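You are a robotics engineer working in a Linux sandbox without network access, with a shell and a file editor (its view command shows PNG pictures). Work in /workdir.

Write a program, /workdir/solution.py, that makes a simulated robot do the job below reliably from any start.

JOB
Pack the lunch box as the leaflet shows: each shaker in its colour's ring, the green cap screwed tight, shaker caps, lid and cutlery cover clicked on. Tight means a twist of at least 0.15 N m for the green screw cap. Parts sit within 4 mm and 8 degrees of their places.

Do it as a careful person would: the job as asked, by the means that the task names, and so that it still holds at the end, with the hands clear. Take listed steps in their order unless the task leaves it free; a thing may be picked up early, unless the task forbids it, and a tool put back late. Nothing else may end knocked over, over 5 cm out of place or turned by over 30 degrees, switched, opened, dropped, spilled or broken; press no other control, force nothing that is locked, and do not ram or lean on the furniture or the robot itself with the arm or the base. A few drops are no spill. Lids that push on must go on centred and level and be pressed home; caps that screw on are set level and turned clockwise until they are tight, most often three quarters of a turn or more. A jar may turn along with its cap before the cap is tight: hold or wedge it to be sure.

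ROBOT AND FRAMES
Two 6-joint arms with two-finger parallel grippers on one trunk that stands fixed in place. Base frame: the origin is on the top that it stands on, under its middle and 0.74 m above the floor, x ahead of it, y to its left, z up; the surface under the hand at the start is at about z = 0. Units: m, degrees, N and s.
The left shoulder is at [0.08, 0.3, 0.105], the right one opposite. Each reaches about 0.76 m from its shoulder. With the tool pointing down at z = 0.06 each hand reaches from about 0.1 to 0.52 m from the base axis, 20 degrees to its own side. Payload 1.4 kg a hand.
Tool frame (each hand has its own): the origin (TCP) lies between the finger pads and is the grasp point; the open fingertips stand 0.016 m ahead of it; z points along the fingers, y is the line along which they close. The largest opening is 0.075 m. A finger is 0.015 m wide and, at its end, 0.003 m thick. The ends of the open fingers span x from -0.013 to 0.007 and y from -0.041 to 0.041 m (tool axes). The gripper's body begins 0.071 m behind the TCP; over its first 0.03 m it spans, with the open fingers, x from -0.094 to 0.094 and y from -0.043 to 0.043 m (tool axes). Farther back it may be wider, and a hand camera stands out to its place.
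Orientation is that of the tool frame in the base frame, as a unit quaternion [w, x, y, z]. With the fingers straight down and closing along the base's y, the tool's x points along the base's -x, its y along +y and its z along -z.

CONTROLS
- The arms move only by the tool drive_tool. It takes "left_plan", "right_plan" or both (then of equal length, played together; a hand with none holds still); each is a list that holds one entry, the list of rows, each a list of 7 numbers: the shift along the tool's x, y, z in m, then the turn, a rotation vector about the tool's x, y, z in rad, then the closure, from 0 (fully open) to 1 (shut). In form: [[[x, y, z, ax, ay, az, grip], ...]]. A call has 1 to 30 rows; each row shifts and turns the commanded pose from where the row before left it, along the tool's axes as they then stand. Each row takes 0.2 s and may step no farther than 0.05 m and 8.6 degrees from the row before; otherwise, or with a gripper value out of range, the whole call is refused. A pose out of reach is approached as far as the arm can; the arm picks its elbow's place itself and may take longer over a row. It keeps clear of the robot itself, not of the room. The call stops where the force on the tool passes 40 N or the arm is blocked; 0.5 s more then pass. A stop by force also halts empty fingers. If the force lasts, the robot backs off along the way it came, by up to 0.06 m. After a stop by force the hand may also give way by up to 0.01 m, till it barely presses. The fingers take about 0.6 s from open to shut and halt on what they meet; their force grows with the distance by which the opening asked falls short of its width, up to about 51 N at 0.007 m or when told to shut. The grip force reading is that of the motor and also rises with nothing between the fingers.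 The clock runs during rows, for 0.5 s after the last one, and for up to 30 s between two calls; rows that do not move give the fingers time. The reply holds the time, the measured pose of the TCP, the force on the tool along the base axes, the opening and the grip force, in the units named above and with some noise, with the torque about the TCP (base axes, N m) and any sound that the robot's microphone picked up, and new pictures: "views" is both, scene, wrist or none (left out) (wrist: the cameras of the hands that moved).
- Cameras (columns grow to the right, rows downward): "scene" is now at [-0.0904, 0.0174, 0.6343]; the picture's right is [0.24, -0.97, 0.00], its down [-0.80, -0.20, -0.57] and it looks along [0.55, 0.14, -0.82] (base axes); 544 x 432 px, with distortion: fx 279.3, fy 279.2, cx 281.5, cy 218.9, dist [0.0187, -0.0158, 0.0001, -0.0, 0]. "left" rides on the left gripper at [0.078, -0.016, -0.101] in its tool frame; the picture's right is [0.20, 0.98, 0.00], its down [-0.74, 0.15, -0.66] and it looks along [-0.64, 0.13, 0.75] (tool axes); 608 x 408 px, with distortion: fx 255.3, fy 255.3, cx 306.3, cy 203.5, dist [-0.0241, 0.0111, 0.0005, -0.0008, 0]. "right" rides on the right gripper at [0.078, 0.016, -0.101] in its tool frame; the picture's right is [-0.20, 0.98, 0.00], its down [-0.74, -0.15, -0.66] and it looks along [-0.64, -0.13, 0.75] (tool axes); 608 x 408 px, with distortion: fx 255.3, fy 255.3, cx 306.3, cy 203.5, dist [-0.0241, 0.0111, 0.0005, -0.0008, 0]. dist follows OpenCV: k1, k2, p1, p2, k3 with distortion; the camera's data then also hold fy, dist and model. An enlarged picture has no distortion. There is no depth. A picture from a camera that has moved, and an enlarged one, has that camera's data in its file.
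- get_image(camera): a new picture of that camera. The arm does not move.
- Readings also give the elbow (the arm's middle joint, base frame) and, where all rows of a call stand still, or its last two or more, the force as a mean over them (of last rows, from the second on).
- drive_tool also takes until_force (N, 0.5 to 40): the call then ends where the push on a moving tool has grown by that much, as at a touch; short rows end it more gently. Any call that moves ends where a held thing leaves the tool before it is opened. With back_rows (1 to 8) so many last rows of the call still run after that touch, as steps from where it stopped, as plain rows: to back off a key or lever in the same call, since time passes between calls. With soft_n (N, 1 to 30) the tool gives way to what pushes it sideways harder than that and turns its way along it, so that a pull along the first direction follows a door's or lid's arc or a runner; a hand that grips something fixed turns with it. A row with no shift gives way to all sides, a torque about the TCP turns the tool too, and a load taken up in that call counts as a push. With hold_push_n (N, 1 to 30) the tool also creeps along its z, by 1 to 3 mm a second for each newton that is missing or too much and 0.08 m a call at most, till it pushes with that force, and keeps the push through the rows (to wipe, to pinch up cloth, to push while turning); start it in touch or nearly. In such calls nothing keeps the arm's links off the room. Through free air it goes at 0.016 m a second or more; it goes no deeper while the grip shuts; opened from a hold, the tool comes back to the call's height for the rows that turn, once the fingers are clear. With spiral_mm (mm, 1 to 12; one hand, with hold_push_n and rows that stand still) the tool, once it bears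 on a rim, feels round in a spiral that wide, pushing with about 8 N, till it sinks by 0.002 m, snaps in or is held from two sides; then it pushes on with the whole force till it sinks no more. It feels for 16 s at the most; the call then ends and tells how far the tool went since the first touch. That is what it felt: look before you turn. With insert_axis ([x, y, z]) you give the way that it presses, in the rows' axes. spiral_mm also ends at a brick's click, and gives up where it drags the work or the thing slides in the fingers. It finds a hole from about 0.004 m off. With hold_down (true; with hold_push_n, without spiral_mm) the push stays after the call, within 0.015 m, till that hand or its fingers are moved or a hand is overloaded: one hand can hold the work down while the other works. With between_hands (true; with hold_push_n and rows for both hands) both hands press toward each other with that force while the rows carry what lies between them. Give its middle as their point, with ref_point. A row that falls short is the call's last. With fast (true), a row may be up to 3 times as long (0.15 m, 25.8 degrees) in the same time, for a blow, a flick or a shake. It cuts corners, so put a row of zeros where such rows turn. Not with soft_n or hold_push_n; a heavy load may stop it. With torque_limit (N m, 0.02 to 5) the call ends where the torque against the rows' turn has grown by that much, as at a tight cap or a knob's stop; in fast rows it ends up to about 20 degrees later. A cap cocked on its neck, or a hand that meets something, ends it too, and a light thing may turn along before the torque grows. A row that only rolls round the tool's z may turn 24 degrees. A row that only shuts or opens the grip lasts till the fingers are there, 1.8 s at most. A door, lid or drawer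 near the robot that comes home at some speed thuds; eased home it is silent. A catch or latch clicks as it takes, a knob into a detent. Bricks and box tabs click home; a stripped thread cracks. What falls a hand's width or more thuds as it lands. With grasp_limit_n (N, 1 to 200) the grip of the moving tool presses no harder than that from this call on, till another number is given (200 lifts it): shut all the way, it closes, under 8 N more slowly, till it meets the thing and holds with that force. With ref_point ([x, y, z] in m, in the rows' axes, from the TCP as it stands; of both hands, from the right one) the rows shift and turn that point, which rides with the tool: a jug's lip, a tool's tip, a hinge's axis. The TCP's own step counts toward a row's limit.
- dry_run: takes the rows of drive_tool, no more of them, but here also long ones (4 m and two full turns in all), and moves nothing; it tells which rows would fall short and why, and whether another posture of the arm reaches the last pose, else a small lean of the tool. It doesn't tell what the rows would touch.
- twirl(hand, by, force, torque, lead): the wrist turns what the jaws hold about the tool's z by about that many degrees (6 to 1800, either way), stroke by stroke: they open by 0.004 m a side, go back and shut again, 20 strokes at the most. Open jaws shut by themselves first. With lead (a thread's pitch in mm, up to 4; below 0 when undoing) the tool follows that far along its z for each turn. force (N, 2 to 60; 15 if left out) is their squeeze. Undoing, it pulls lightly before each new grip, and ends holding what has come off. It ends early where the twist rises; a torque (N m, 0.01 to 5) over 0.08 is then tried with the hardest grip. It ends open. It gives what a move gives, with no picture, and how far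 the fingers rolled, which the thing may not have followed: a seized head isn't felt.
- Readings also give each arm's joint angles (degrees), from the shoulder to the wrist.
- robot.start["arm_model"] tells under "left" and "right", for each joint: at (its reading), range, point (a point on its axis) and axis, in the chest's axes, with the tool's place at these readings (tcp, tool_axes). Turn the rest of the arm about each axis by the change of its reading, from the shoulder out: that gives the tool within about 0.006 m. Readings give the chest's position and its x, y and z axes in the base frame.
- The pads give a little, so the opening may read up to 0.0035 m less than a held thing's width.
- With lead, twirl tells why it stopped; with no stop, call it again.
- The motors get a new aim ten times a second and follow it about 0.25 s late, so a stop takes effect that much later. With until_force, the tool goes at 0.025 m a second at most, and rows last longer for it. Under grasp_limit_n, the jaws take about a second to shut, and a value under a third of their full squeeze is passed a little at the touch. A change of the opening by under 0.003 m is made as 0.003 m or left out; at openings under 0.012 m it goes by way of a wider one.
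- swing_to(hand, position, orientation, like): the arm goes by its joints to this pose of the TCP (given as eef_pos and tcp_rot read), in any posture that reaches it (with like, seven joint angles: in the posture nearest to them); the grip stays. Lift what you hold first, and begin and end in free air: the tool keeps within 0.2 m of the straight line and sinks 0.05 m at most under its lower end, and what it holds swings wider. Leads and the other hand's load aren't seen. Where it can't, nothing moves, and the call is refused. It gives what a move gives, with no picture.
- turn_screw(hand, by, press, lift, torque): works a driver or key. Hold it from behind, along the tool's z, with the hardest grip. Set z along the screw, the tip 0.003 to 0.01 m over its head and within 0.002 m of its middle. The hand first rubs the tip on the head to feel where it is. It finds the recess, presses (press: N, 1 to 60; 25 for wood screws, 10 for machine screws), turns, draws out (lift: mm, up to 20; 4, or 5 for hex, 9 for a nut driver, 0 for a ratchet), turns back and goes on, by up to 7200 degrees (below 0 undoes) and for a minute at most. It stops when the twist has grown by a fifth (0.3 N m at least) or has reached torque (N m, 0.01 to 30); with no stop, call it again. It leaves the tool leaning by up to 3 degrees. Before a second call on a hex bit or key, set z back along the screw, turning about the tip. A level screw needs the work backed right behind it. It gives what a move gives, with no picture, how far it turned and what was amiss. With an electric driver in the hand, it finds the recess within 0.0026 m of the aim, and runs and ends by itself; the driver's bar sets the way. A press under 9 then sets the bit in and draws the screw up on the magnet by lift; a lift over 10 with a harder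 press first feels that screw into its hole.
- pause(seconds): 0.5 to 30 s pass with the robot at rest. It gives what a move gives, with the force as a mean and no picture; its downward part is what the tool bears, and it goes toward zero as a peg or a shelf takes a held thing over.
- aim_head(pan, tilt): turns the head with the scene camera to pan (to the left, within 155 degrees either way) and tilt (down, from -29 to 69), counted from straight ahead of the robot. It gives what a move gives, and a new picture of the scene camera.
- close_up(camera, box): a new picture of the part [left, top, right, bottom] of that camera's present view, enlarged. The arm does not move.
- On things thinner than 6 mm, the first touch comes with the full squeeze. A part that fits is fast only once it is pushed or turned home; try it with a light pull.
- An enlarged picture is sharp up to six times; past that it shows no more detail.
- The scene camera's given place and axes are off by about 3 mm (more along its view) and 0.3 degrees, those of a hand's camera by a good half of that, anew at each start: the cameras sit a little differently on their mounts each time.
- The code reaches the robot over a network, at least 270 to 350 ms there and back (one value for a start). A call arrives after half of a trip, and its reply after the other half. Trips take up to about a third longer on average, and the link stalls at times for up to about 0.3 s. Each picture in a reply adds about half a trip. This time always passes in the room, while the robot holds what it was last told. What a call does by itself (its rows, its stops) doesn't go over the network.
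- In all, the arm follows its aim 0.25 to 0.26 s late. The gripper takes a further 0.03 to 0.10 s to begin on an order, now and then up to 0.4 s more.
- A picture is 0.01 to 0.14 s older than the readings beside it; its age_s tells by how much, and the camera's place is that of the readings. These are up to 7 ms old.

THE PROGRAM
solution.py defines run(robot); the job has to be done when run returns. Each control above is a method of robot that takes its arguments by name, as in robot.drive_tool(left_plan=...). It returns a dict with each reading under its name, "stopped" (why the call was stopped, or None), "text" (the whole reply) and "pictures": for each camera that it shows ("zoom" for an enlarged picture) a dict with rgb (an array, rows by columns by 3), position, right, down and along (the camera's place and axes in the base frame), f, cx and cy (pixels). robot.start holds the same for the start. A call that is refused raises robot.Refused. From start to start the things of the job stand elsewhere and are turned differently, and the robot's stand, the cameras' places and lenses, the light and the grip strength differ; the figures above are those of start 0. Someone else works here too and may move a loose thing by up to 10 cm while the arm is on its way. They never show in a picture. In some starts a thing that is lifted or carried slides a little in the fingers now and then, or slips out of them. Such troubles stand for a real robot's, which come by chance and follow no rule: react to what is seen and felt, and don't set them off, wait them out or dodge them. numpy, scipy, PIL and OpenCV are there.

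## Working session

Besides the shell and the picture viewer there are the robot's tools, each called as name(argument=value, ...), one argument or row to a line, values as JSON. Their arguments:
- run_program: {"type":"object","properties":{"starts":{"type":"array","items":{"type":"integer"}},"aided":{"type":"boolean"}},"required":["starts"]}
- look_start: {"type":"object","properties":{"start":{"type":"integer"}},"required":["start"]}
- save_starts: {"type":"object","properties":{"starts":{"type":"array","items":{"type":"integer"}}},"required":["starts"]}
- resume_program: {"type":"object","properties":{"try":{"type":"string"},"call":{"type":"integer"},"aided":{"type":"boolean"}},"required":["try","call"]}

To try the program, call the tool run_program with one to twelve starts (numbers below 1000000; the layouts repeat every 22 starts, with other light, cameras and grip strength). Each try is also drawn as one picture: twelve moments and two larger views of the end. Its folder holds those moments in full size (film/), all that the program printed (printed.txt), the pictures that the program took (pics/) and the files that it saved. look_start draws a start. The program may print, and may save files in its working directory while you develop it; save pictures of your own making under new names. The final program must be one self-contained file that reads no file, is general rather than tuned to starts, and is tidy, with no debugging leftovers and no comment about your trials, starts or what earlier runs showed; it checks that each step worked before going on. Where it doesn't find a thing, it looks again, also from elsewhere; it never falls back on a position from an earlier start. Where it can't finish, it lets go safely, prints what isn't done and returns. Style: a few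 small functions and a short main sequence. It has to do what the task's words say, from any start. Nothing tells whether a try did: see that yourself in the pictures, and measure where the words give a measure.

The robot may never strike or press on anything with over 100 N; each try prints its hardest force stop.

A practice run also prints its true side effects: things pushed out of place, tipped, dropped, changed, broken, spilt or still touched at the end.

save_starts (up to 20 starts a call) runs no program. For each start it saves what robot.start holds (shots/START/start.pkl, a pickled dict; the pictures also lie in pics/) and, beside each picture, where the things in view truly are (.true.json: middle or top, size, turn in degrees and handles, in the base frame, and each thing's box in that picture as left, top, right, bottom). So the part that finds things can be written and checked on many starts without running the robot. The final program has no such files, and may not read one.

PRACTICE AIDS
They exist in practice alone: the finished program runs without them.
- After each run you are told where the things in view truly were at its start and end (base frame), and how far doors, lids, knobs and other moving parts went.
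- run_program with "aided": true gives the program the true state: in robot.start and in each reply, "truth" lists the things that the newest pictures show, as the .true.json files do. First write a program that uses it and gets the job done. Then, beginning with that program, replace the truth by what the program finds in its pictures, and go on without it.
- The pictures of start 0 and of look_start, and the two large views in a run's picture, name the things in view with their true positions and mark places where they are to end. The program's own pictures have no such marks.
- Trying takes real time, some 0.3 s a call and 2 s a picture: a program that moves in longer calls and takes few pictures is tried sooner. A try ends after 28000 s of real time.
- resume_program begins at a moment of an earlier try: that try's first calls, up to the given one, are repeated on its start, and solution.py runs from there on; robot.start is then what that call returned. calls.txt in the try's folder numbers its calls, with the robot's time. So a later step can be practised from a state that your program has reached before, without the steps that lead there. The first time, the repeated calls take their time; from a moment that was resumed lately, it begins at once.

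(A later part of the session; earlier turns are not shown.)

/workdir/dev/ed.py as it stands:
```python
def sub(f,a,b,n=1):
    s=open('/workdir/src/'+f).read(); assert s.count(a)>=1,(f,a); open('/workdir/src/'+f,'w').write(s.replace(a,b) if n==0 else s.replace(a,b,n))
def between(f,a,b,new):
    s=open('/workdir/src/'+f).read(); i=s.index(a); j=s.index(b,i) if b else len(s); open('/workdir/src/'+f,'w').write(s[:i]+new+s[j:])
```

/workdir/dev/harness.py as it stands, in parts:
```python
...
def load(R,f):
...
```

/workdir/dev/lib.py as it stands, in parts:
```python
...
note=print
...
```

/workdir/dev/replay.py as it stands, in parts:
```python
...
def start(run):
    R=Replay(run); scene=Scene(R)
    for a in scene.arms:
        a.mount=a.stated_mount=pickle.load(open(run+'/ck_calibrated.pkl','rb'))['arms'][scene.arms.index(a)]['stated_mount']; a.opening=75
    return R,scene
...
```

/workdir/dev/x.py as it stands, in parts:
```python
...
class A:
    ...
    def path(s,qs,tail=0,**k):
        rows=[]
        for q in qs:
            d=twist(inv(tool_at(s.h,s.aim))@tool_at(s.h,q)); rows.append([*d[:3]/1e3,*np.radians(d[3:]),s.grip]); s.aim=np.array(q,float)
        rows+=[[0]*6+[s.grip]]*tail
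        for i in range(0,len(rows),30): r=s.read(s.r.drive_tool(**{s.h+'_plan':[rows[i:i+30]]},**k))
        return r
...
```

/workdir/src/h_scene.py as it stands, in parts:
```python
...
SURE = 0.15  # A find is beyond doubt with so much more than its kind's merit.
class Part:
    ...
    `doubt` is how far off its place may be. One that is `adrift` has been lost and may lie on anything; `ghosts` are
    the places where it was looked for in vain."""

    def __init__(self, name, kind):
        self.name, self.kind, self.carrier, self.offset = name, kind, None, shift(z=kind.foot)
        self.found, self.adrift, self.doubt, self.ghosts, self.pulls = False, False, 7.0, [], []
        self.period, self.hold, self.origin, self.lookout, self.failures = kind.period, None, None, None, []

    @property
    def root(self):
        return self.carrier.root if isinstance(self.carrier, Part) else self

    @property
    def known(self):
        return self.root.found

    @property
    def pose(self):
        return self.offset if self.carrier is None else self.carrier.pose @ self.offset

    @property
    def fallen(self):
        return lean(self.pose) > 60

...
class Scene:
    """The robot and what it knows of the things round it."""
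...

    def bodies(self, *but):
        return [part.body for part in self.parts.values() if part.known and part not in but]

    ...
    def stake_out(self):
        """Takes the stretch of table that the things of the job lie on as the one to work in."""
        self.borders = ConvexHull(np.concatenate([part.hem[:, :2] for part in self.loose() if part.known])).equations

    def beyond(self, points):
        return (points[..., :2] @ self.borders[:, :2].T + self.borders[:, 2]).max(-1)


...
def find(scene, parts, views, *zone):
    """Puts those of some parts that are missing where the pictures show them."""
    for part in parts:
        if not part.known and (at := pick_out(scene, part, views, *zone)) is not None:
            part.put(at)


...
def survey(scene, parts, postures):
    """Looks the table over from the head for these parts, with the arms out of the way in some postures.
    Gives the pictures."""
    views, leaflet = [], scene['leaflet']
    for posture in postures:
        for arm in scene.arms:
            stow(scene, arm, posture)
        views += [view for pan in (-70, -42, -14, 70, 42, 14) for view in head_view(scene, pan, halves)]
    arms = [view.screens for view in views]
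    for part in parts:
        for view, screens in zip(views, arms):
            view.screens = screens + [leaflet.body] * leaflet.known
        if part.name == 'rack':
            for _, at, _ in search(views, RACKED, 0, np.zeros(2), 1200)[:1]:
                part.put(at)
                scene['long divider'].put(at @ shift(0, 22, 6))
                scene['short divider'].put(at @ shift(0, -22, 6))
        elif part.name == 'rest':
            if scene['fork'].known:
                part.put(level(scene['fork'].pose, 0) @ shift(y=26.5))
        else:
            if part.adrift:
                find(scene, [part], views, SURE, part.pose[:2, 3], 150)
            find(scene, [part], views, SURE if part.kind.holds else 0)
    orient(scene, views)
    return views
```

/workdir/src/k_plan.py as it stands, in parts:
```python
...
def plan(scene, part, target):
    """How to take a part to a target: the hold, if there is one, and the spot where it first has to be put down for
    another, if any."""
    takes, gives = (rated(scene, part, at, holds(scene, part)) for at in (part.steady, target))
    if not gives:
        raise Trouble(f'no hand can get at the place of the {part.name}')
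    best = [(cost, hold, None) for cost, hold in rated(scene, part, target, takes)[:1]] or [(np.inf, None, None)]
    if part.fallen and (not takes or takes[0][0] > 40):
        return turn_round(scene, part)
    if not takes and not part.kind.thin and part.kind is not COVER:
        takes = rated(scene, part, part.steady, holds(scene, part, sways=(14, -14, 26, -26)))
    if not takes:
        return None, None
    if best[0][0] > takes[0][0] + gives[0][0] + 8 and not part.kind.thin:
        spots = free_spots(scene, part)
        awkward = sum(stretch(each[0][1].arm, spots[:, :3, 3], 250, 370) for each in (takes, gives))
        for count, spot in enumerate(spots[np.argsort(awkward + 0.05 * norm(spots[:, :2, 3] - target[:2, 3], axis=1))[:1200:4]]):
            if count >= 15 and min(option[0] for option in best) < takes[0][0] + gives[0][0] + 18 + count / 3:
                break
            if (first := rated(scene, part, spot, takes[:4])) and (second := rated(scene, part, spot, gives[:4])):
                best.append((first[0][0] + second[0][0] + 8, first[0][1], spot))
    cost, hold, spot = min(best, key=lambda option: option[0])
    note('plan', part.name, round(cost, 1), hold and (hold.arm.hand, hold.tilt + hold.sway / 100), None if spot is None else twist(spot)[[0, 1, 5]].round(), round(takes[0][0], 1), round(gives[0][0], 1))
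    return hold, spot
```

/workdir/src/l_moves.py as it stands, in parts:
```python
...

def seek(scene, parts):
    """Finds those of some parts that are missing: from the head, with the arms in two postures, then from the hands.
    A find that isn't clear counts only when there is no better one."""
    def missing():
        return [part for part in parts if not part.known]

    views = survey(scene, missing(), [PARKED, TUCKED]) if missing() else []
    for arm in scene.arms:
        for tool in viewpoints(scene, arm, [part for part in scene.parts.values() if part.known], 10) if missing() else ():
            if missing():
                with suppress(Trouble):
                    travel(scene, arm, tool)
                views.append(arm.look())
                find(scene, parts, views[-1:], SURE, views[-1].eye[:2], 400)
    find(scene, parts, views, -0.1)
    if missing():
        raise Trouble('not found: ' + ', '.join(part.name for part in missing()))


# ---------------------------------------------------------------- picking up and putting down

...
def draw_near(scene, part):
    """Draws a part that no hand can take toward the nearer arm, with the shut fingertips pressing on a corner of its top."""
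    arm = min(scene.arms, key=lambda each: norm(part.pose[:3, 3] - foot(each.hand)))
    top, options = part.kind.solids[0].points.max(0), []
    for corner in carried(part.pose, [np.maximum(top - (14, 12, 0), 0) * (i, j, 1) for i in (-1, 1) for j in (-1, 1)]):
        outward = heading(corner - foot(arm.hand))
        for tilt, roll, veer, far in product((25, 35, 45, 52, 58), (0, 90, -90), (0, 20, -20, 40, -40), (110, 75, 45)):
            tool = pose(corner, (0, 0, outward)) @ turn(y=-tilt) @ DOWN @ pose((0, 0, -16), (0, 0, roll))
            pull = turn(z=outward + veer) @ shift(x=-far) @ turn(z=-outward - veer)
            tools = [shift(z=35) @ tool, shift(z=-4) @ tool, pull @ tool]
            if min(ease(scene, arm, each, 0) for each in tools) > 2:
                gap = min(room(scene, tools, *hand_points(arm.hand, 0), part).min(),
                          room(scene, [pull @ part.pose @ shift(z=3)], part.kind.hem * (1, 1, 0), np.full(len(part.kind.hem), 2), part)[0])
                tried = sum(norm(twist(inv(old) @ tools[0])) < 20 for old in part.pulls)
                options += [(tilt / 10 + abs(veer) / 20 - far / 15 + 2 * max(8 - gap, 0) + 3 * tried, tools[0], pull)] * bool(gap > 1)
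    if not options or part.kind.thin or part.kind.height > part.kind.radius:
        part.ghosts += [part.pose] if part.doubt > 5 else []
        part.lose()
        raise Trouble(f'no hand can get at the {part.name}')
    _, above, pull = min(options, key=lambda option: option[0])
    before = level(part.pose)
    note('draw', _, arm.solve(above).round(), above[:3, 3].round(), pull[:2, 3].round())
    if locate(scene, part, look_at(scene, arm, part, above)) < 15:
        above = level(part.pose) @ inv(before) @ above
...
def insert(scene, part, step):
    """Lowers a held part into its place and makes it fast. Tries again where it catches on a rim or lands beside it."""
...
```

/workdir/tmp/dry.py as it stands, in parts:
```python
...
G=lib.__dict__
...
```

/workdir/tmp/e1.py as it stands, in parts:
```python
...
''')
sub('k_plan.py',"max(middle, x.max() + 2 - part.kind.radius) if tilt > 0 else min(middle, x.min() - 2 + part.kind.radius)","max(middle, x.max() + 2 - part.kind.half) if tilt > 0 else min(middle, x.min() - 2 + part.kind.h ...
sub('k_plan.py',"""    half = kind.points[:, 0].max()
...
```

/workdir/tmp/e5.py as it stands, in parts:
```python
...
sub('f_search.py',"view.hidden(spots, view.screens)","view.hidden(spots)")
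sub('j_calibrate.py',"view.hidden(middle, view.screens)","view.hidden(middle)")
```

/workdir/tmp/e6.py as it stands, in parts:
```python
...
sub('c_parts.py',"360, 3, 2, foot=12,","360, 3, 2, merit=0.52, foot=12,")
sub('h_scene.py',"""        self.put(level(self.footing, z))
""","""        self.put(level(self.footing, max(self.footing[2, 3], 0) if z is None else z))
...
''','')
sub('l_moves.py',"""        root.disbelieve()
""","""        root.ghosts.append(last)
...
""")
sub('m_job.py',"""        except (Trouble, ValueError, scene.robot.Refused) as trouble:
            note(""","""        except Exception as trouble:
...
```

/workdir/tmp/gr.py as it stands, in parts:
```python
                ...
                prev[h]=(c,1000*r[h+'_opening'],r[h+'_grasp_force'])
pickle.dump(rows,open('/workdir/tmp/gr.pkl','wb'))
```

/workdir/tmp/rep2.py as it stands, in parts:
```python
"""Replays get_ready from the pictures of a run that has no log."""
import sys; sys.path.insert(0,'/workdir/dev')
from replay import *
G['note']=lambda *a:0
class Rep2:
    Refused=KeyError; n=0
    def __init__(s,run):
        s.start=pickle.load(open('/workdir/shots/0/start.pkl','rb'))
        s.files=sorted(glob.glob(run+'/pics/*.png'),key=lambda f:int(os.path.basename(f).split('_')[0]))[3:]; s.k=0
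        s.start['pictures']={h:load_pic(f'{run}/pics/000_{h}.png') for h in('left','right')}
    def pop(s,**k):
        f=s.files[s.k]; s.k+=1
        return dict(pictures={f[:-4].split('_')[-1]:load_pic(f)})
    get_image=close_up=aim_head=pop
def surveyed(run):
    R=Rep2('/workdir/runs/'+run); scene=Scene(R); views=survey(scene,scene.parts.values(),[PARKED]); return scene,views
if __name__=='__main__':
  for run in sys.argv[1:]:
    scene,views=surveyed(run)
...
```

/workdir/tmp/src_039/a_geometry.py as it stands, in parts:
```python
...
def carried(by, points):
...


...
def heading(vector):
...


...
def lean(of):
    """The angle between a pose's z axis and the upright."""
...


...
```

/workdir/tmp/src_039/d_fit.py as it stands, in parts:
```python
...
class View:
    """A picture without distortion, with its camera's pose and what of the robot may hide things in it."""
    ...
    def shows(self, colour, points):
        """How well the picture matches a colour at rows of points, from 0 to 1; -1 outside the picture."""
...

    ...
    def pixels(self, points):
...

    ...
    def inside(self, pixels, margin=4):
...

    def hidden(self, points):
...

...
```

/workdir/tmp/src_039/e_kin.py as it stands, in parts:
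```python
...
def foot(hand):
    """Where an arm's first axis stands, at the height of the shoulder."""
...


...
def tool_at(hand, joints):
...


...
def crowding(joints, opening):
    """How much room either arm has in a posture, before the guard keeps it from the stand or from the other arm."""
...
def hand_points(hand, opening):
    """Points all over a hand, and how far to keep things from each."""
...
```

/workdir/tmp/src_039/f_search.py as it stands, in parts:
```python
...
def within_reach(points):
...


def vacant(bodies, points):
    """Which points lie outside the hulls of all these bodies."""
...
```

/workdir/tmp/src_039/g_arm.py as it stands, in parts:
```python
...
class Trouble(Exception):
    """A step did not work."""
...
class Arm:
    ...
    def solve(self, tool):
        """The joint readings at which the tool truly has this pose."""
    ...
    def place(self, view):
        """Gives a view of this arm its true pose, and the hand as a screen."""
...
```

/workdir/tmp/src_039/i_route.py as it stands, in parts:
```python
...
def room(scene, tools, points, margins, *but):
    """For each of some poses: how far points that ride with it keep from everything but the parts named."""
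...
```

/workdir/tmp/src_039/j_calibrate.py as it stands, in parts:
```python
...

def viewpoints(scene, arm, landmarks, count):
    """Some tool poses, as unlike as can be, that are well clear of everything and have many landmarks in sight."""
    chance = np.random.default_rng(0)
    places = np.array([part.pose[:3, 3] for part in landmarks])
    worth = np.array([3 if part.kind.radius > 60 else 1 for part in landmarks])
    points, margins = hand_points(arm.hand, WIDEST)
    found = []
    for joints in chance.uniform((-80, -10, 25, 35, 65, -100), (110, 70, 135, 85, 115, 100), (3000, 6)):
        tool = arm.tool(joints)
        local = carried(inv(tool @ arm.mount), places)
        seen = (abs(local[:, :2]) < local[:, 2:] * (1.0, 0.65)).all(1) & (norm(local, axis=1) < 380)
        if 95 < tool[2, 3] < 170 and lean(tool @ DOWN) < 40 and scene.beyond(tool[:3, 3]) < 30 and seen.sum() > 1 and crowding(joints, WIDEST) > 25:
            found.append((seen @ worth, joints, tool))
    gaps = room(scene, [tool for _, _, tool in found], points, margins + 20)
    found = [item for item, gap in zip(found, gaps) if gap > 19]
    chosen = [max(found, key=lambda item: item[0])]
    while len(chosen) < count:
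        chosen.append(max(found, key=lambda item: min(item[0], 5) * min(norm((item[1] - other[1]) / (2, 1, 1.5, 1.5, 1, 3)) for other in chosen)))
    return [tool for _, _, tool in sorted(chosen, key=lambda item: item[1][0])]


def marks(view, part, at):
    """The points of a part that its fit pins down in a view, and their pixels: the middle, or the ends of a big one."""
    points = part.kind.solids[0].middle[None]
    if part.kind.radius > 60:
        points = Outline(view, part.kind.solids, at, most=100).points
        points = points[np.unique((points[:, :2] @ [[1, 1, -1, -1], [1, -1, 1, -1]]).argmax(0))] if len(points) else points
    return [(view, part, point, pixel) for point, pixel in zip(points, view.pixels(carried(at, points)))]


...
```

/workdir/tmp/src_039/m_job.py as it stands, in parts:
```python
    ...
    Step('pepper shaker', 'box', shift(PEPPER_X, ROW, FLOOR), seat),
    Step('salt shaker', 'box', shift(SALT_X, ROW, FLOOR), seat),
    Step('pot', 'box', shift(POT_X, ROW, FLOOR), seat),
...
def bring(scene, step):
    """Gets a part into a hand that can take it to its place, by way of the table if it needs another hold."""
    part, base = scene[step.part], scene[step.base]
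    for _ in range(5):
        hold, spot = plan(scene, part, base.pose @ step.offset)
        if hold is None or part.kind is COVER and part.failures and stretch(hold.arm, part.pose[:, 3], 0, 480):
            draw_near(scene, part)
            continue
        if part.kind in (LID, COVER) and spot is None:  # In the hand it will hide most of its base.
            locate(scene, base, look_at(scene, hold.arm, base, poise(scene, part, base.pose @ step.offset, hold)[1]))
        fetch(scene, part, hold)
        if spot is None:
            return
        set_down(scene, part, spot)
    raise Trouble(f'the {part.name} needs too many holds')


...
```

```bash
cd /workdir; python3 - <<'E'
import sys; sys.path.insert(0,'dev')
from ed import *
between('j_calibrate.py','def viewpoints(','def marks(','''def perches(scene, arm, places):
    """Postures that are well clear of everything, each with the tool's pose and which of some places it has in sight."""
    points, margins = hand_points(arm.hand, WIDEST)
    found = []
    for joints in np.random.default_rng(0).uniform((-110, -10, 25, 35, 65, -100), (110, 70, 135, 85, 115, 100), (3500, 6)):
        tool = arm.tool(joints)
        local = carried(inv(tool @ arm.mount), places)
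        seen = (abs(local[:, :2]) < local[:, 2:] * (1.0, 0.65)).all(1) & (norm(local, axis=1) < 380)
        if 95 < tool[2, 3] < 170 and lean(tool @ DOWN) < 40 and scene.beyond(tool[:3, 3]) < 30 and seen.sum() > 1 and crowding(joints, WIDEST) > 25:
            found.append((joints, tool, seen))
    gaps = room(scene, [tool for _, tool, _ in found], points, margins + 20)
    return [perch for perch, gap in zip(found, gaps) if gap > 19]


def viewpoints(scene, arm, landmarks, count):
    """Some tool poses, as unlike as can be, that have many landmarks in sight."""
    worth = np.array([3 if part.kind.radius > 60 else 1 for part in landmarks])
    found = [(seen @ worth, joints, tool) for joints, tool, seen in perches(scene, arm, [part.pose[:3, 3] for part in landmarks])]
    chosen = [max(found, key=lambda item: item[0])]
    while len(chosen) < count:
        chosen.append(max(found, key=lambda item: min(item[0], 5) * min(norm((item[1] - other[1]) / (2, 1, 1.5, 1.5, 1, 3)) for other in chosen)))
    return [tool for _, _, tool in sorted(chosen, key=lambda item: item[1][0])]


''')
between('l_moves.py','def seek(','# ---------------------------------------------------------------- picking','''def shown(scene, view, places):
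    """Which of some places a picture shows."""
    view = copy(view)
    view.screens = [*view.screens, *scene.bodies(), (STAND, np.eye(4))]
    return view.inside(view.pixels(places)) & ~view.hidden(places)


def comb(scene, parts, views):
    """Looks the table over from the hands till some parts are found, first where no picture shows it yet."""
    places = np.array([(x, y, 8) for x in range(-110, 700, 25) for y in range(-900, 1000, 25)])
    places = places[(scene.beyond(places) < 120) & within_reach(places) & vacant(scene.bodies(), places)]
    worth = np.where(np.any([shown(scene, view, places) for view in views], 0), 1.0, 40.0)
    options = [(arm, tool, seen) for arm in scene.arms for _, tool, seen in perches(scene, arm, places)]
    for _ in range(min(len(options), 16)):
        arm, tool, seen = options.pop(np.argmax([seen @ worth for _, _, seen in options]))
        with suppress(Trouble):
            arm.closure = 0.0
            travel(scene, arm, tool)
        views.append(arm.look())
        worth *= np.where(shown(scene, views[-1], places), 0.4, 1) * np.where(seen, 0.6, 1)
        find(scene, parts, views[-1:], SURE, views[-1].eye[:2], 400)
        note('  comb', arm.hand, tool[:3, 3].round(), (worth > 5).sum(), [part.known for part in parts if not part.known or len(parts) < 3])
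        if all(part.known for part in parts):
            return


def seek(scene, parts):
    """Finds those of some parts that are missing: from the head, with the arms in two postures, then from the hands.
    A find that isn't clear counts only when there is no better one."""
    def missing():
        return [part for part in parts if not part.known]

    views = survey(scene, missing(), [PARKED, TUCKED]) if missing() else []
    if missing():
        comb(scene, missing(), views)
    find(scene, parts, views, -0.1, *scene.zone)
    if missing():
        raise Trouble('not found: ' + ', '.join(part.name for part in missing()))


''')
sub('h_scene.py','''    def bodies(self, *but):
''','''    @property
    def zone(self):
        """The middle and the radius of where the things of the job may lie, which is before their leaflet."""
        leaflet = self['leaflet']
        return (carried(leaflet.pose, (-200, 0, 0))[:2], 660) if leaflet.known else ((250, 0), 1000)

    def bodies(self, *but):
''')
sub('h_scene.py',"find(scene, [part], views, SURE if part.kind.holds else 0)","find(scene, [part], views, *((SURE, *scene.zone) if part.kind.holds else ()))")
sub('k_plan.py',"not part.kind.thin and part.kind is not COVER:","not part.kind.thin and part.kind not in (LID, COVER):")
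sub('l_moves.py',"with the shut fingertips pressing on a corner of its top.","with the shut fingertips pressing on the edge of its top.")
sub('l_moves.py',"""    top, options = part.kind.solids[0].points.max(0), []
    for corner in carried(part.pose, [np.maximum(top - (14, 12, 0), 0) * (i, j, 1) for i in (-1, 1) for j in (-1, 1)]):
        outward = heading(corner - foot(arm.hand))
""","""    top, options = np.maximum(part.kind.solids[0].points.max(0) - (14, 12, 0), 0), []
    spots = carried(part.pose, [top * (i, j, 1) for i, j in product((-1, 0, 1), repeat=2) if i or j])
    for spot in sorted(spots, key=lambda each: norm(each - foot(arm.hand)))[:4]:
        outward = heading(spot - foot(arm.hand))
""")
sub('l_moves.py',"tool = pose(corner, (0, 0, outward))","tool = pose(spot, (0, 0, outward))")
sub('l_moves.py',"""                options += [(tilt / 10 + abs(veer) / 20 - far / 15 + 2 * max(8 - gap, 0) + 3 * tried, tools[0], pull)] * bool(gap > 1)
""","""                lever = abs(np.cross(pull[:3, 3], spot - part.pose[:3, 3])[2]) / far
                cost = tilt / 10 + abs(veer) / 20 - far / 15 + lever / 20 + 2 * max(8 - gap, 0) + 3 * tried
                options += [(cost, tools[0], pull)] * bool(gap > 1)
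""")
sub('m_job.py',"if hold is None or part.kind is COVER and part.failures and","if hold is None or part.kind in (LID, COVER) and part.failures and")
E
python3 tmp/dry.py 20 13 0 & python3 tmp/dry.py 21 16 18; wait
cd tmp/w; cat > ../q.py <<'E'
import sys; sys.path.insert(0,'/workdir/tmp')
from rep2 import *
import importlib
for run,n,true in(('045_start20','salt shaker',(96,421,20)),('045_start43','pot',(111,417,20))):
    scene,views=surveyed(run); scene.stake_out(); p=scene[n]
    def travel(scene,arm,tool): arm.joints=arm.solve(tool)
    def look(arm,points=None):
        v=copy(arm.frame); v.joints=arm.joints; v.opening=75; return arm.place(v)
    Arm.look=look; _f=G['find']; G.update(travel=travel,find=lambda s,p,v,*a:print(shown(s,v[0],np.array([true,np.add(true,(0,0,20)),np.add(true,(0,0,-17))])),v[0].pixels(true).round(),round(norm(v[0].eye-true)),end=''),note=print)
    for a in scene.arms: a.mount=inv(tool_at(a.hand,a.joints))@View(pickle.load(open('/workdir/shots/0/start.pkl','rb'))['pictures'][a.hand]).pose if 0 else Scene(type('R',(),dict(start=pickle.load(open('/workdir/shots/0/start.pkl','rb'))))).arms[scene.arms.index(a)].mount
    t=time.time(); comb(scene,[p],views); print(time.time()-t); G['find']=_f
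E
python3 ../q.py
```

```text
21 [307. 381. -93.] 20s 514 calls | longD 3 l12.0 | shortD 6 l24.0 | F1 4 l12.0 | F2 4 l0.0 | ice pack 4 l0.0 | T1 1 l0.0 | T2 1 l0.0 | T3 6 l0.13 | pepper 2 l0.0 | salt 0 l0.0 | pot 4 l0.0 | black cap 1 l0.0 | white cap 10 r-12.0* | white cap 0 l0.0 | green cap 1 l0.0 | lid 0 l0.0 | spoon 21 l24.0 | fork 19 l12.0 !!draw -3.766858105546847 [-39.  56.  40.  57.  92. -86.] [488. 708.  59.] [-101.  -44.] | cover 6 l35.0
16 [199. 521. -90.] 17s 489 calls | longD 2 l12.0 | shortD 5 l24.0 | F1 4 l12.0 | F2 4 l0.0 | ice pack 4 l0.0 | T1 1 l0.0 | T2 5 l12.13 | T3 1 l0.0 | pepper 2 l0.0 | salt 0 l0.0 | pot 3 l12.0 | black cap 0 l0.0 | white cap 0 l0.0 | green cap 2 l0.0 | lid 3 l24.0 | spoon 21 l24.0 | fork 19 l12.0 !!draw -2.625659948583583 [-57.  68.  29.  36.  93. -87.] [391. 899.  55.] [-53. -96.] | cover 8 l35.0
18 [298. 186. -92.] 25s 543 calls | longD 2 l12.0 | shortD 5 l24.0 | F1 4 l0.0 | F2 12 r0.0* | F2 4 l0.0 | ice pack 4 l0.0 | T1 1 r12.0 | T2 4 r24.0 | T3 2 r12.0 | pepper 5 r12.0 | salt 0 l0.0 | pot 4 l24.0 | black cap 1 l0.0 | white cap 8 r0.0* | white cap 0 l0.0 | green cap 8 l-12.0 | lid 0 l0.0 | spoon 19 l0.0 | fork 19 l0.0 !!draw -4.13573127047666 [-19.  60.  32.  61.  92. -86.] [608. 542.  58.] [-101.  -44.] | cover 3 l24.0
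20 [ 251.  580. -161.] 22s 534 calls | longD 2 l12.0 | shortD 6 l24.0 | F1 13 l35.0 | F2 4 l0.0 | ice pack 4 l0.0 | T1 1 l0.0 | T2 7 l11.87 | T3 1 l0.0 | pepper 1 l0.0 | salt 12 l-24.0 | pot 2 l12.0 | black cap 0 l0.0 | white cap 1 l0.0 | green cap 8 l24.0 !!draw -0.454905584361073 [-81.  25.  86.  43.  90.   0.] [132. 739.  75.] [-83. -72.] | lid 1 l0.0 | spoon 24 l35.0 | fork 24 l35.0 !!draw -1.6921704486169817 [-61.  57.  51.  26.  87.  87.] [430. 849.  55.] [-89. -65.] !!draw -2.59573111641796 [-66.  50.  51.  52.  88.  86.] [338. 806.  59.] [-103.  -40.] | cover 17 l35.0* | cover 0 l0.0
13 [194. 457. -94.] 18s 528 calls !!room [-60. -36.  -2.   0.   0.  50.] [74.  0.] left 0 | longD 3 l12.0 | shortD 6 l12.0 | F1 4 l12.0 | F2 4 l0.0 | ice pack 18 l24.14* | ice pack 4 l0.0 | T1 1 l0.0 | T2 1 l0.0 | T3 1 l0.0 | pepper 2 l0.0 | salt 0 l0.0 | pot 2 l0.0 | black cap 4 l0.0 | white cap 0 l0.0 | green cap 1 l0.0 | lid 1 l-12.0 | spoon 21 l24.0 | fork 19 l12.0 !!draw -2.2083832415597926 [-47.  53.  57.  23.  93. -87.] [468. 809.  55.] [-69. -86.] | cover 10 l45.0
0 [305. 249. -97.] 23s 580 calls | longD 2 l12.0 | shortD 6 l24.0 | F1 4 l0.0 | F2 14 r-12.0* | F2 4 l0.0 | ice pack 12 r0.0* | ice pack 4 l0.0 | T1 6 r24.0 | T2 9 r35.0 | T3 2 l0.0 | pepper 2 l0.0 | salt 0 l0.0 | pot 2 l0.0 | black cap 9 r0.0* | black cap 1 l0.0 | white cap 0 l0.0 | green cap 1 l0.0 | lid 0 l0.0 | spoon 19 l0.0 | fork 18 l0.0 | cover 18 l45.0* | cover 0 l0.0
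[ True  True  True] [531. 155.] 338  comb left [ 54. 635. 155.] 184 [False]
[False False False] [944. 744.] 522  comb left [538. 617. 166.] 184 [False]
[False False False] [1457.  492.] 443  comb left [110. 844. 126.] 159 [False]
[ True  True False] [403. 212.] 268  comb left [222. 451. 105.] 143 [False]
[False False False] [7346. 1239.] 463  comb left [485. 670. 142.] 140 [False]
[False False False] [662. 118.] 320  comb left [152. 666. 107.] 87 [False]
[False False False] [-1015.  -285.] 405  comb left [437. 235. 115.] 87 [False]
[False False False] [410. 381.] 364  comb left [353. 362. 115.] 74 [False]
[False False False] [-80059930. -44228971.] 364  comb left [ 60. 812. 113.] 53 [False]
[ True  True  True] [139. 113.] 216  comb left [ 66. 516. 107.] 36 [False]
[False False False] [ 52955629. -40368938.] 361  comb left [435. 716. 110.] 26 [False]
[False False False] [-1.04e+08  8.01e+06] 407  comb left [483. 581. 116.] 24 [False]
[False False False] [ -301. -1012.] 495  comb right [412.  73. 131.] 19 [False]
[ True  True  True] [346. 252.] 292  comb left [227. 414. 130.] 16 [False]
[False False False] [ 651. -237.] 248  comb left [277. 454. 143.] 15 [False]
[False False False] [-73118498. -41470653.] 332  comb left [222. 758. 104.] 9 [False]
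1.2786333560943604
[ True  True  True] [463. 205.] 269  comb left [264. 406. 102.] 104 [False]
[False False False] [-17035.   1751.] 398  comb left [483. 581. 116.] 103 [False]
[ True  True False] [397. 201.] 259  comb left [222. 451. 105.] 92 [False]
[False False False] [7860. 1124.] 452  comb left [485. 670. 142.] 86 [False]
[False False False] [639. 139.] 287  comb left [296. 313. 113.] 80 [False]
[ True  True  True] [343. 241.] 283  comb left [227. 414. 130.] 57 [False]
[False False False] [852. 646.] 613  comb left [412. -73. 131.] 57 [False]
[ True  True  True] [517. 273.] 468  comb left [476. 340. 101.] 45 [False]
[False False False] [856.  55.] 351  comb left [290. 666. 111.] 36 [False]
[False False False] [-68788391. -54347159.] 365  comb left [505. 504. 147.] 26 [False]
[False False False] [ 74. 472.] 531  comb right [282. -15. 107.] 26 [False]
[False False False] [818. 137.] 316  comb left [334. 558. 123.] 15 [False]
[False False False] [ 1.09e+08 -4.40e+07] 520  comb left [462. -50.  98.] 15 [False]
[False False False] [628. 150.] 410  comb right [ 50.  98. 134.] 12 [False]
[False False False] [ 554. -371.] 297  comb left [292. 240. 113.] 10 [False]
[False False False] [ 656. -156.] 178  comb left [186. 538.  96.] 9 [False]
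1.1841485500335693
```

```bash
cd /workdir; ls; ls src dev; wc -l src/*.py; cat dev/wrapper.py; ls runs | tail -20
```

```text
dev
pics
runs
shots
solution.py
src
start0
tmp
dev:
__pycache__
acc.py
at.py
brief.py
build.py
calls.py
ed.py
harness.py
held.py
kin.py
lib.py
mont.py
pic.py
rect.py
replay.py
sh.sh
sv.py
top.py
util.py
wrapper.py
x.py

src:
a_geometry.py
b_solids.py
c_parts.py
d_fit.py
e_kin.py
f_search.py
g_arm.py
h_scene.py
i_route.py
j_calibrate.py
k_plan.py
l_moves.py
m_job.py
    66 src/a_geometry.py
   118 src/b_solids.py
   115 src/c_parts.py
   203 src/d_fit.py
    99 src/e_kin.py
    75 src/f_search.py
   209 src/g_arm.py
   177 src/h_scene.py
   116 src/i_route.py
   115 src/j_calibrate.py
   126 src/k_plan.py
   594 src/l_moves.py
   127 src/m_job.py
  2140 total
import sys; sys.path.insert(0,'/workdir/dev')
from harness import *
@main
def run(R):
    scene=R.scene=Scene(R)
    get_ready(scene); save(scene,'calibrated')
    R.aim_head(pan=heading(scene['box'].pose[:,3]-HEAD)*.6,tilt=55)
    log('survey',survey_errors(R,scene))
    work(scene); finish(scene)
044_start213
044_start214
044_start215
044_start216
044_start217
044_start220
044_start221
044_start222
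045_start20
045_start21
045_start223
045_start224
045_start225
045_start226
045_start227
045_start228
045_start229
045_start230
045_start42
045_start43
```

```bash
cd /workdir; cat dev/harness.py; cat dev/brief.py; cat dev/acc.py; cat dev/build.py
```

```text
"""Development wrapper: logs calls, saves fit overlays, pickles the scene at checkpoints."""
import sys,traceback,types
sys.path.insert(0,'/workdir/dev')
import lib
from lib import *
G=lib.__dict__
LOG=open('log.txt','w',buffering=1)
def log(*a): print(*a,file=LOG)
KNOWN={'time','chest position','chest axes','head pan, tilt',''}
class Rec:
    def __init__(s,robot): s.r=robot; s.Refused=robot.Refused; s.start=robot.start; s.n=0; s.truth={}; s.log=[]; s.t=0; s.kept=[]; s.lags=[]; s.see(robot.start)
    scene=None; cap=1800
    def keep(s,view,part,fit,guess=None):
        v=copy(view); v.__dict__={k:x for k,x in v.__dict__.items() if k not in('smooth','tint','screens')}; v._likeness={}
        s.kept.append(dict(n=s.n,view=v,name=part.name,guess=fit.guess if guess is None else guess,hold=part.hold[1:],pose=fit.pose,tool=part.carrier.pose,hand=part.carrier.hand,parts={n:p.pose for n,p in s.scene.parts.items() if p.known},truth=dict(s.fresh)))
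    def mark(s,scene,step):
        log('  TRUE',inbox(s,scene[step.part])); save(scene,step.part)
    def see(s,r):
        seen={}
        for t in r.get('truth') or []: seen.setdefault(t['name'],[]).append(t)
        s.truth.update(seen); s.fresh=seen
    def __getattr__(s,n):
        if n.startswith('__'): raise AttributeError(n)
        def f(**k):
            s.n+=1
            if s.n>s.cap: raise KeyboardInterrupt('cap')
            r=getattr(s.r,n)(**k); s.see(r); s.last=r; s.t=r.get('time',s.t)
            s.log.append((s.n,n,{a:b for a,b in k.items()},{a:b for a,b in r.items() if a not in('pictures',)}))
            if n=='drive_tool' and s.scene:
                for a in s.scene.arms:
                    if a.hand+'_plan' in k: s.lags.append((s.n,a.hand,a.joints.copy(),joints_for(a.hand,reading(r,a.hand)),a.aim.copy(),a.goal.copy(),a.sense.copy(),0,a.push,len(k[a.hand+'_plan'][0])))
            if r.get('stopped'): log('#%d STOP'%s.n,r['stopped'])
            t=r.get('text','')
            for l in t.split('\n'):
                if l.split(':')[0] not in KNOWN and not l.startswith(('stops so far','stopped in','left_','right_','left joints','right joints')) and n in('drive_tool','swing_to'): log('#%d'%s.n,l[:200])
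            return r
        return f
TRUE={'box':'lunch box','lid':'lunch box lid','cover':'cutlery cover','frittata':'frittata square','tomato':'orange tomato','pot':'dressing pot','green cap':'green screw cap','white cap':'white shaker cap','black cap':'black shaker cap','spoon':'travel spoon','fork':'travel fork'}
def true_of(R,part):
    n=part.name.rstrip(' 123'); T=[truth_pose(t) for t in R.truth.get(TRUE.get(n,n),[])]
    return min(T,key=lambda t:norm(t[:3,3]-part.pose[:3,3])) if T and part.known else None
def err(R,part,at=None):
    t=true_of(R,part); at=part.pose if at is None else at
    if t is None: return None
    return np.r_[at[:3,3]-t[:3,3],wrapped(heading(at[:,0])-heading(t[:,0]),part.kind.period) if part.kind.period else 0].round(1)
def save(scene,name):
    ix={id(a):a.hand for a in scene.arms}; ix.update({id(p):p.name for p in scene.parts.values()})
    d=dict(n=scene.robot.n,origin=getattr(scene,'origin',os.getcwd()),arms=[{k:v for k,v in a.__dict__.items() if k not in('robot','frame')} for a in scene.arms],
      parts={n:dict({k:v for k,v in p.__dict__.items() if k not in('kind','carrier','hold')},carrier=ix.get(id(p.carrier))) for n,p in scene.parts.items()},
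      scene={k:v for k,v in scene.__dict__.items() if k not in('robot','arms','parts')})
    pickle.dump(d,open('ck_%s.pkl'%name.replace(' ','_'),'wb')); log('== checkpoint',name,'call',scene.robot.n,'t',scene.robot.t,'cpu %.0f'%time.process_time())
def load(R,f):
    d=pickle.load(open(f,'rb')); scene=Scene.__new__(Scene); scene.robot=R; scene.arms=[]; scene.__dict__.update(d.get('scene',{})); scene.origin=d.get('origin',os.path.dirname(f))
    for a in d['arms']:
        arm=Arm.__new__(Arm); arm.__dict__.update(push=0,refused=[],heard=''); arm.__dict__.update(a); arm.robot=R; scene.arms.append(arm)
        if 'frame' not in a: arm.frame=View(R.r.get_image(camera=arm.hand)['pictures'][arm.hand] if hasattr(R,'r') else load_pic('/workdir/start0/pics/000_%s.png'%arm.hand))
        else: arm.frame=a['frame']
    scene.parts={n:Part(n,G['THINGS'][n]) for n in d['parts']}
    ix={a.hand:a for a in scene.arms}; ix.update(scene.parts)
    for n,p in d['parts'].items(): scene.parts[n].__dict__.update(p,carrier=ix.get(p['carrier']))
    if R is not None: R.n=d['n']; R.scene=scene
    return scene
def main(fn):
    def run(robot):
        R=Rec(robot); G['print']=G['note']=log
        try: fn(R)
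        except BaseException: traceback.print_exc(file=LOG); print(traceback.format_exc()[-600:])
        pickle.dump(R.log,open('log.pkl','wb')); pickle.dump(R.lags,open('lags.pkl','wb')); pickle.dump([dict(k,view=k['view'].__dict__) for k in R.kept],open('kept.pkl','wb')); import resource; print('calls',R.n,'t',R.t,'cpu %.0f'%time.process_time(),'MB',resource.getrusage(0).ru_maxrss//1000)
    return run
# ---- overlays of every fit made through refit
_refit=G['refit']; os.makedirs('fits',exist_ok=True)
def refit(scene,part,view,*a,**k):
    f=_refit(scene,part,view,*a,**k)
    if scene.robot is not None and getattr(f,'outlines',None):
        im=cv2.resize(view.rgb,None,fx=2,fy=2,interpolation=cv2.INTER_CUBIC); o=f.outlines[0]; P=view.pixels(carried(f.pose,o.points))*2+.5
        for p,c in zip(P,o.coloured): cv2.circle(im,(int(p[0]*16),int(p[1]*16)),14,(255,0,255) if c else (255,255,0),-1,cv2.LINE_AA,4)
        lo=np.maximum(P.min(0)-60,0).astype(int); hi=(P.max(0)+60).astype(int)
        refit.n+=1; cv2.imwrite('fits/%03d_%d_%s.jpg'%(scene.robot.n,refit.n%10,part.name.replace(' ','_')),im[lo[1]:hi[1],lo[0]:hi[0],::-1])
    return f
refit.n=0; G['refit']=refit
def inbox(R,part,base='lunch box'):
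    n=part.name.rstrip(' 123'); T=R.truth.get(TRUE.get(n,n),[]); b=R.truth.get(base)
    if not T or not b or not part.known: return None
    t=min(T,key=lambda t:norm(truth_pose(t)[:3,3]-part.pose[:3,3]))
    return '%s tilt %s top %.0f%s'%(twist(inv(truth_pose(b[0]))@truth_pose(t))[[0,1,2,5]].round(1),t['tilt'],1000*t['foot_top_z'][1],'' if t['name'] in R.fresh and base in R.fresh else ' stale')
def survey_errors(R,scene):
    E={n:err(R,p) if p.known else 'MISSING' for n,p in scene.parts.items() if p.kind.holds}
    G_=[e for e in E.values() if isinstance(e,np.ndarray)]
    if not G_: return [n for n,e in E.items() if isinstance(e,str)]
    m=np.median(G_,0)*(1,1,0,0)
    return m[:2],{n:e if isinstance(e,str) else (e-m).round() for n,e in E.items() if isinstance(e,str) or e is not None and abs(e-m).max()>4}
"""brief.py RUN [pattern]: one compact line a start; steps with nothing matching are shown by name only."""
import sys,re,glob
pat=sys.argv[2] if len(sys.argv)>2 else r'TROUBLE|Trouble|search|^#(?!\d+ heard: snap)|caught|Error|moved|room|draw|Not done|packed'
for d in sorted(glob.glob('/workdir/runs/%s*'%sys.argv[1])):
    print('=====',d.split('/')[-1],end=' '); head=''; name=''
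    for l in open(d+'/log.txt'):
        l=re.sub(r'\s+',' ',l.strip()).replace('[ ','[').replace(' ]',']').replace('. ',' ').replace('.]',']').replace("'",'').replace('array','')
        if l.startswith('---'): name=l[4:l.index('#')].strip(); head='\n '+l[4:]+':'
        elif l.startswith('survey'): print(l[:400],end='')
        elif re.search(pat,l): print(head,(l.replace(' '+name,'') if name else l)[:150],end=';'); head=''
    print()
import sys,re,glob,numpy as np
NOM={'frittata 1':(-81.5,-35.75),'frittata 2':(-30.5,-35.75),'ice pack':(-55.75,35.75),'spoon':(0,13.3),'fork':(0,-13.3),'tomato 1':(88.7,-35.75),'tomato 2':(22.9,-35.75),'tomato 3':(55.8,-35.75)}
out={}
for d in sorted(sum((glob.glob('/workdir/runs/%s_*'%r) for r in sys.argv[1:]),[])):
    V=None;A=None
    for l in open(d+'/log.txt'):
        num=lambda s:np.array(s.replace(',',' ').split(),float)
        if l.startswith('---'): name=l[4:l.index('#')].strip()
        if 'verify '+(name if 'name' in dir() else '#') in l: V=num(re.findall(r'\[(.*?)\]',l)[-1])
        if l.startswith('  TRUE [') and name in NOM: out.setdefault(name.rstrip(' 12 3'),[]).append((num(re.findall(r'\[(.*?)\]',l)[0])[:2]-NOM[name],V,d[-3:]))
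for n,L in out.items():
    T=np.array([t for t,v,_ in L]); V=np.array([v for t,v,_ in L])
    print(n,len(T),'true mean',T.mean(0).round(1),'sd',T.std(0).round(1),'| seen-true mean',(V-T).mean(0).round(1),'sd',(V-T).std(0).round(1),'worst',[(s,*t.round(1).tolist(),*v.tolist()) for t,v,s in sorted(L,key=lambda x:-np.linalg.norm(x[0]))[:4]])
"""Joins src into one self-contained solution.py without the development notes."""
import glob,re,sys
parts=[]
for f in sorted(glob.glob('/workdir/src/*.py')):
    parts.append(''.join(l for l in open(f) if not re.match(r'\s*(note\(|scene\.robot\.(keep|mark)\()',l)).strip('\n'))
s='\n\n\n'.join(parts)+'\n'; compile(s,'solution.py','exec')
assert not re.search(r'note\(|robot\.(last|n\b|keep|mark)|open\(',s)
open(sys.argv[1] if len(sys.argv)>1 else '/workdir/solution.py','w').write(s); print(len(s.splitlines()),'lines')
```

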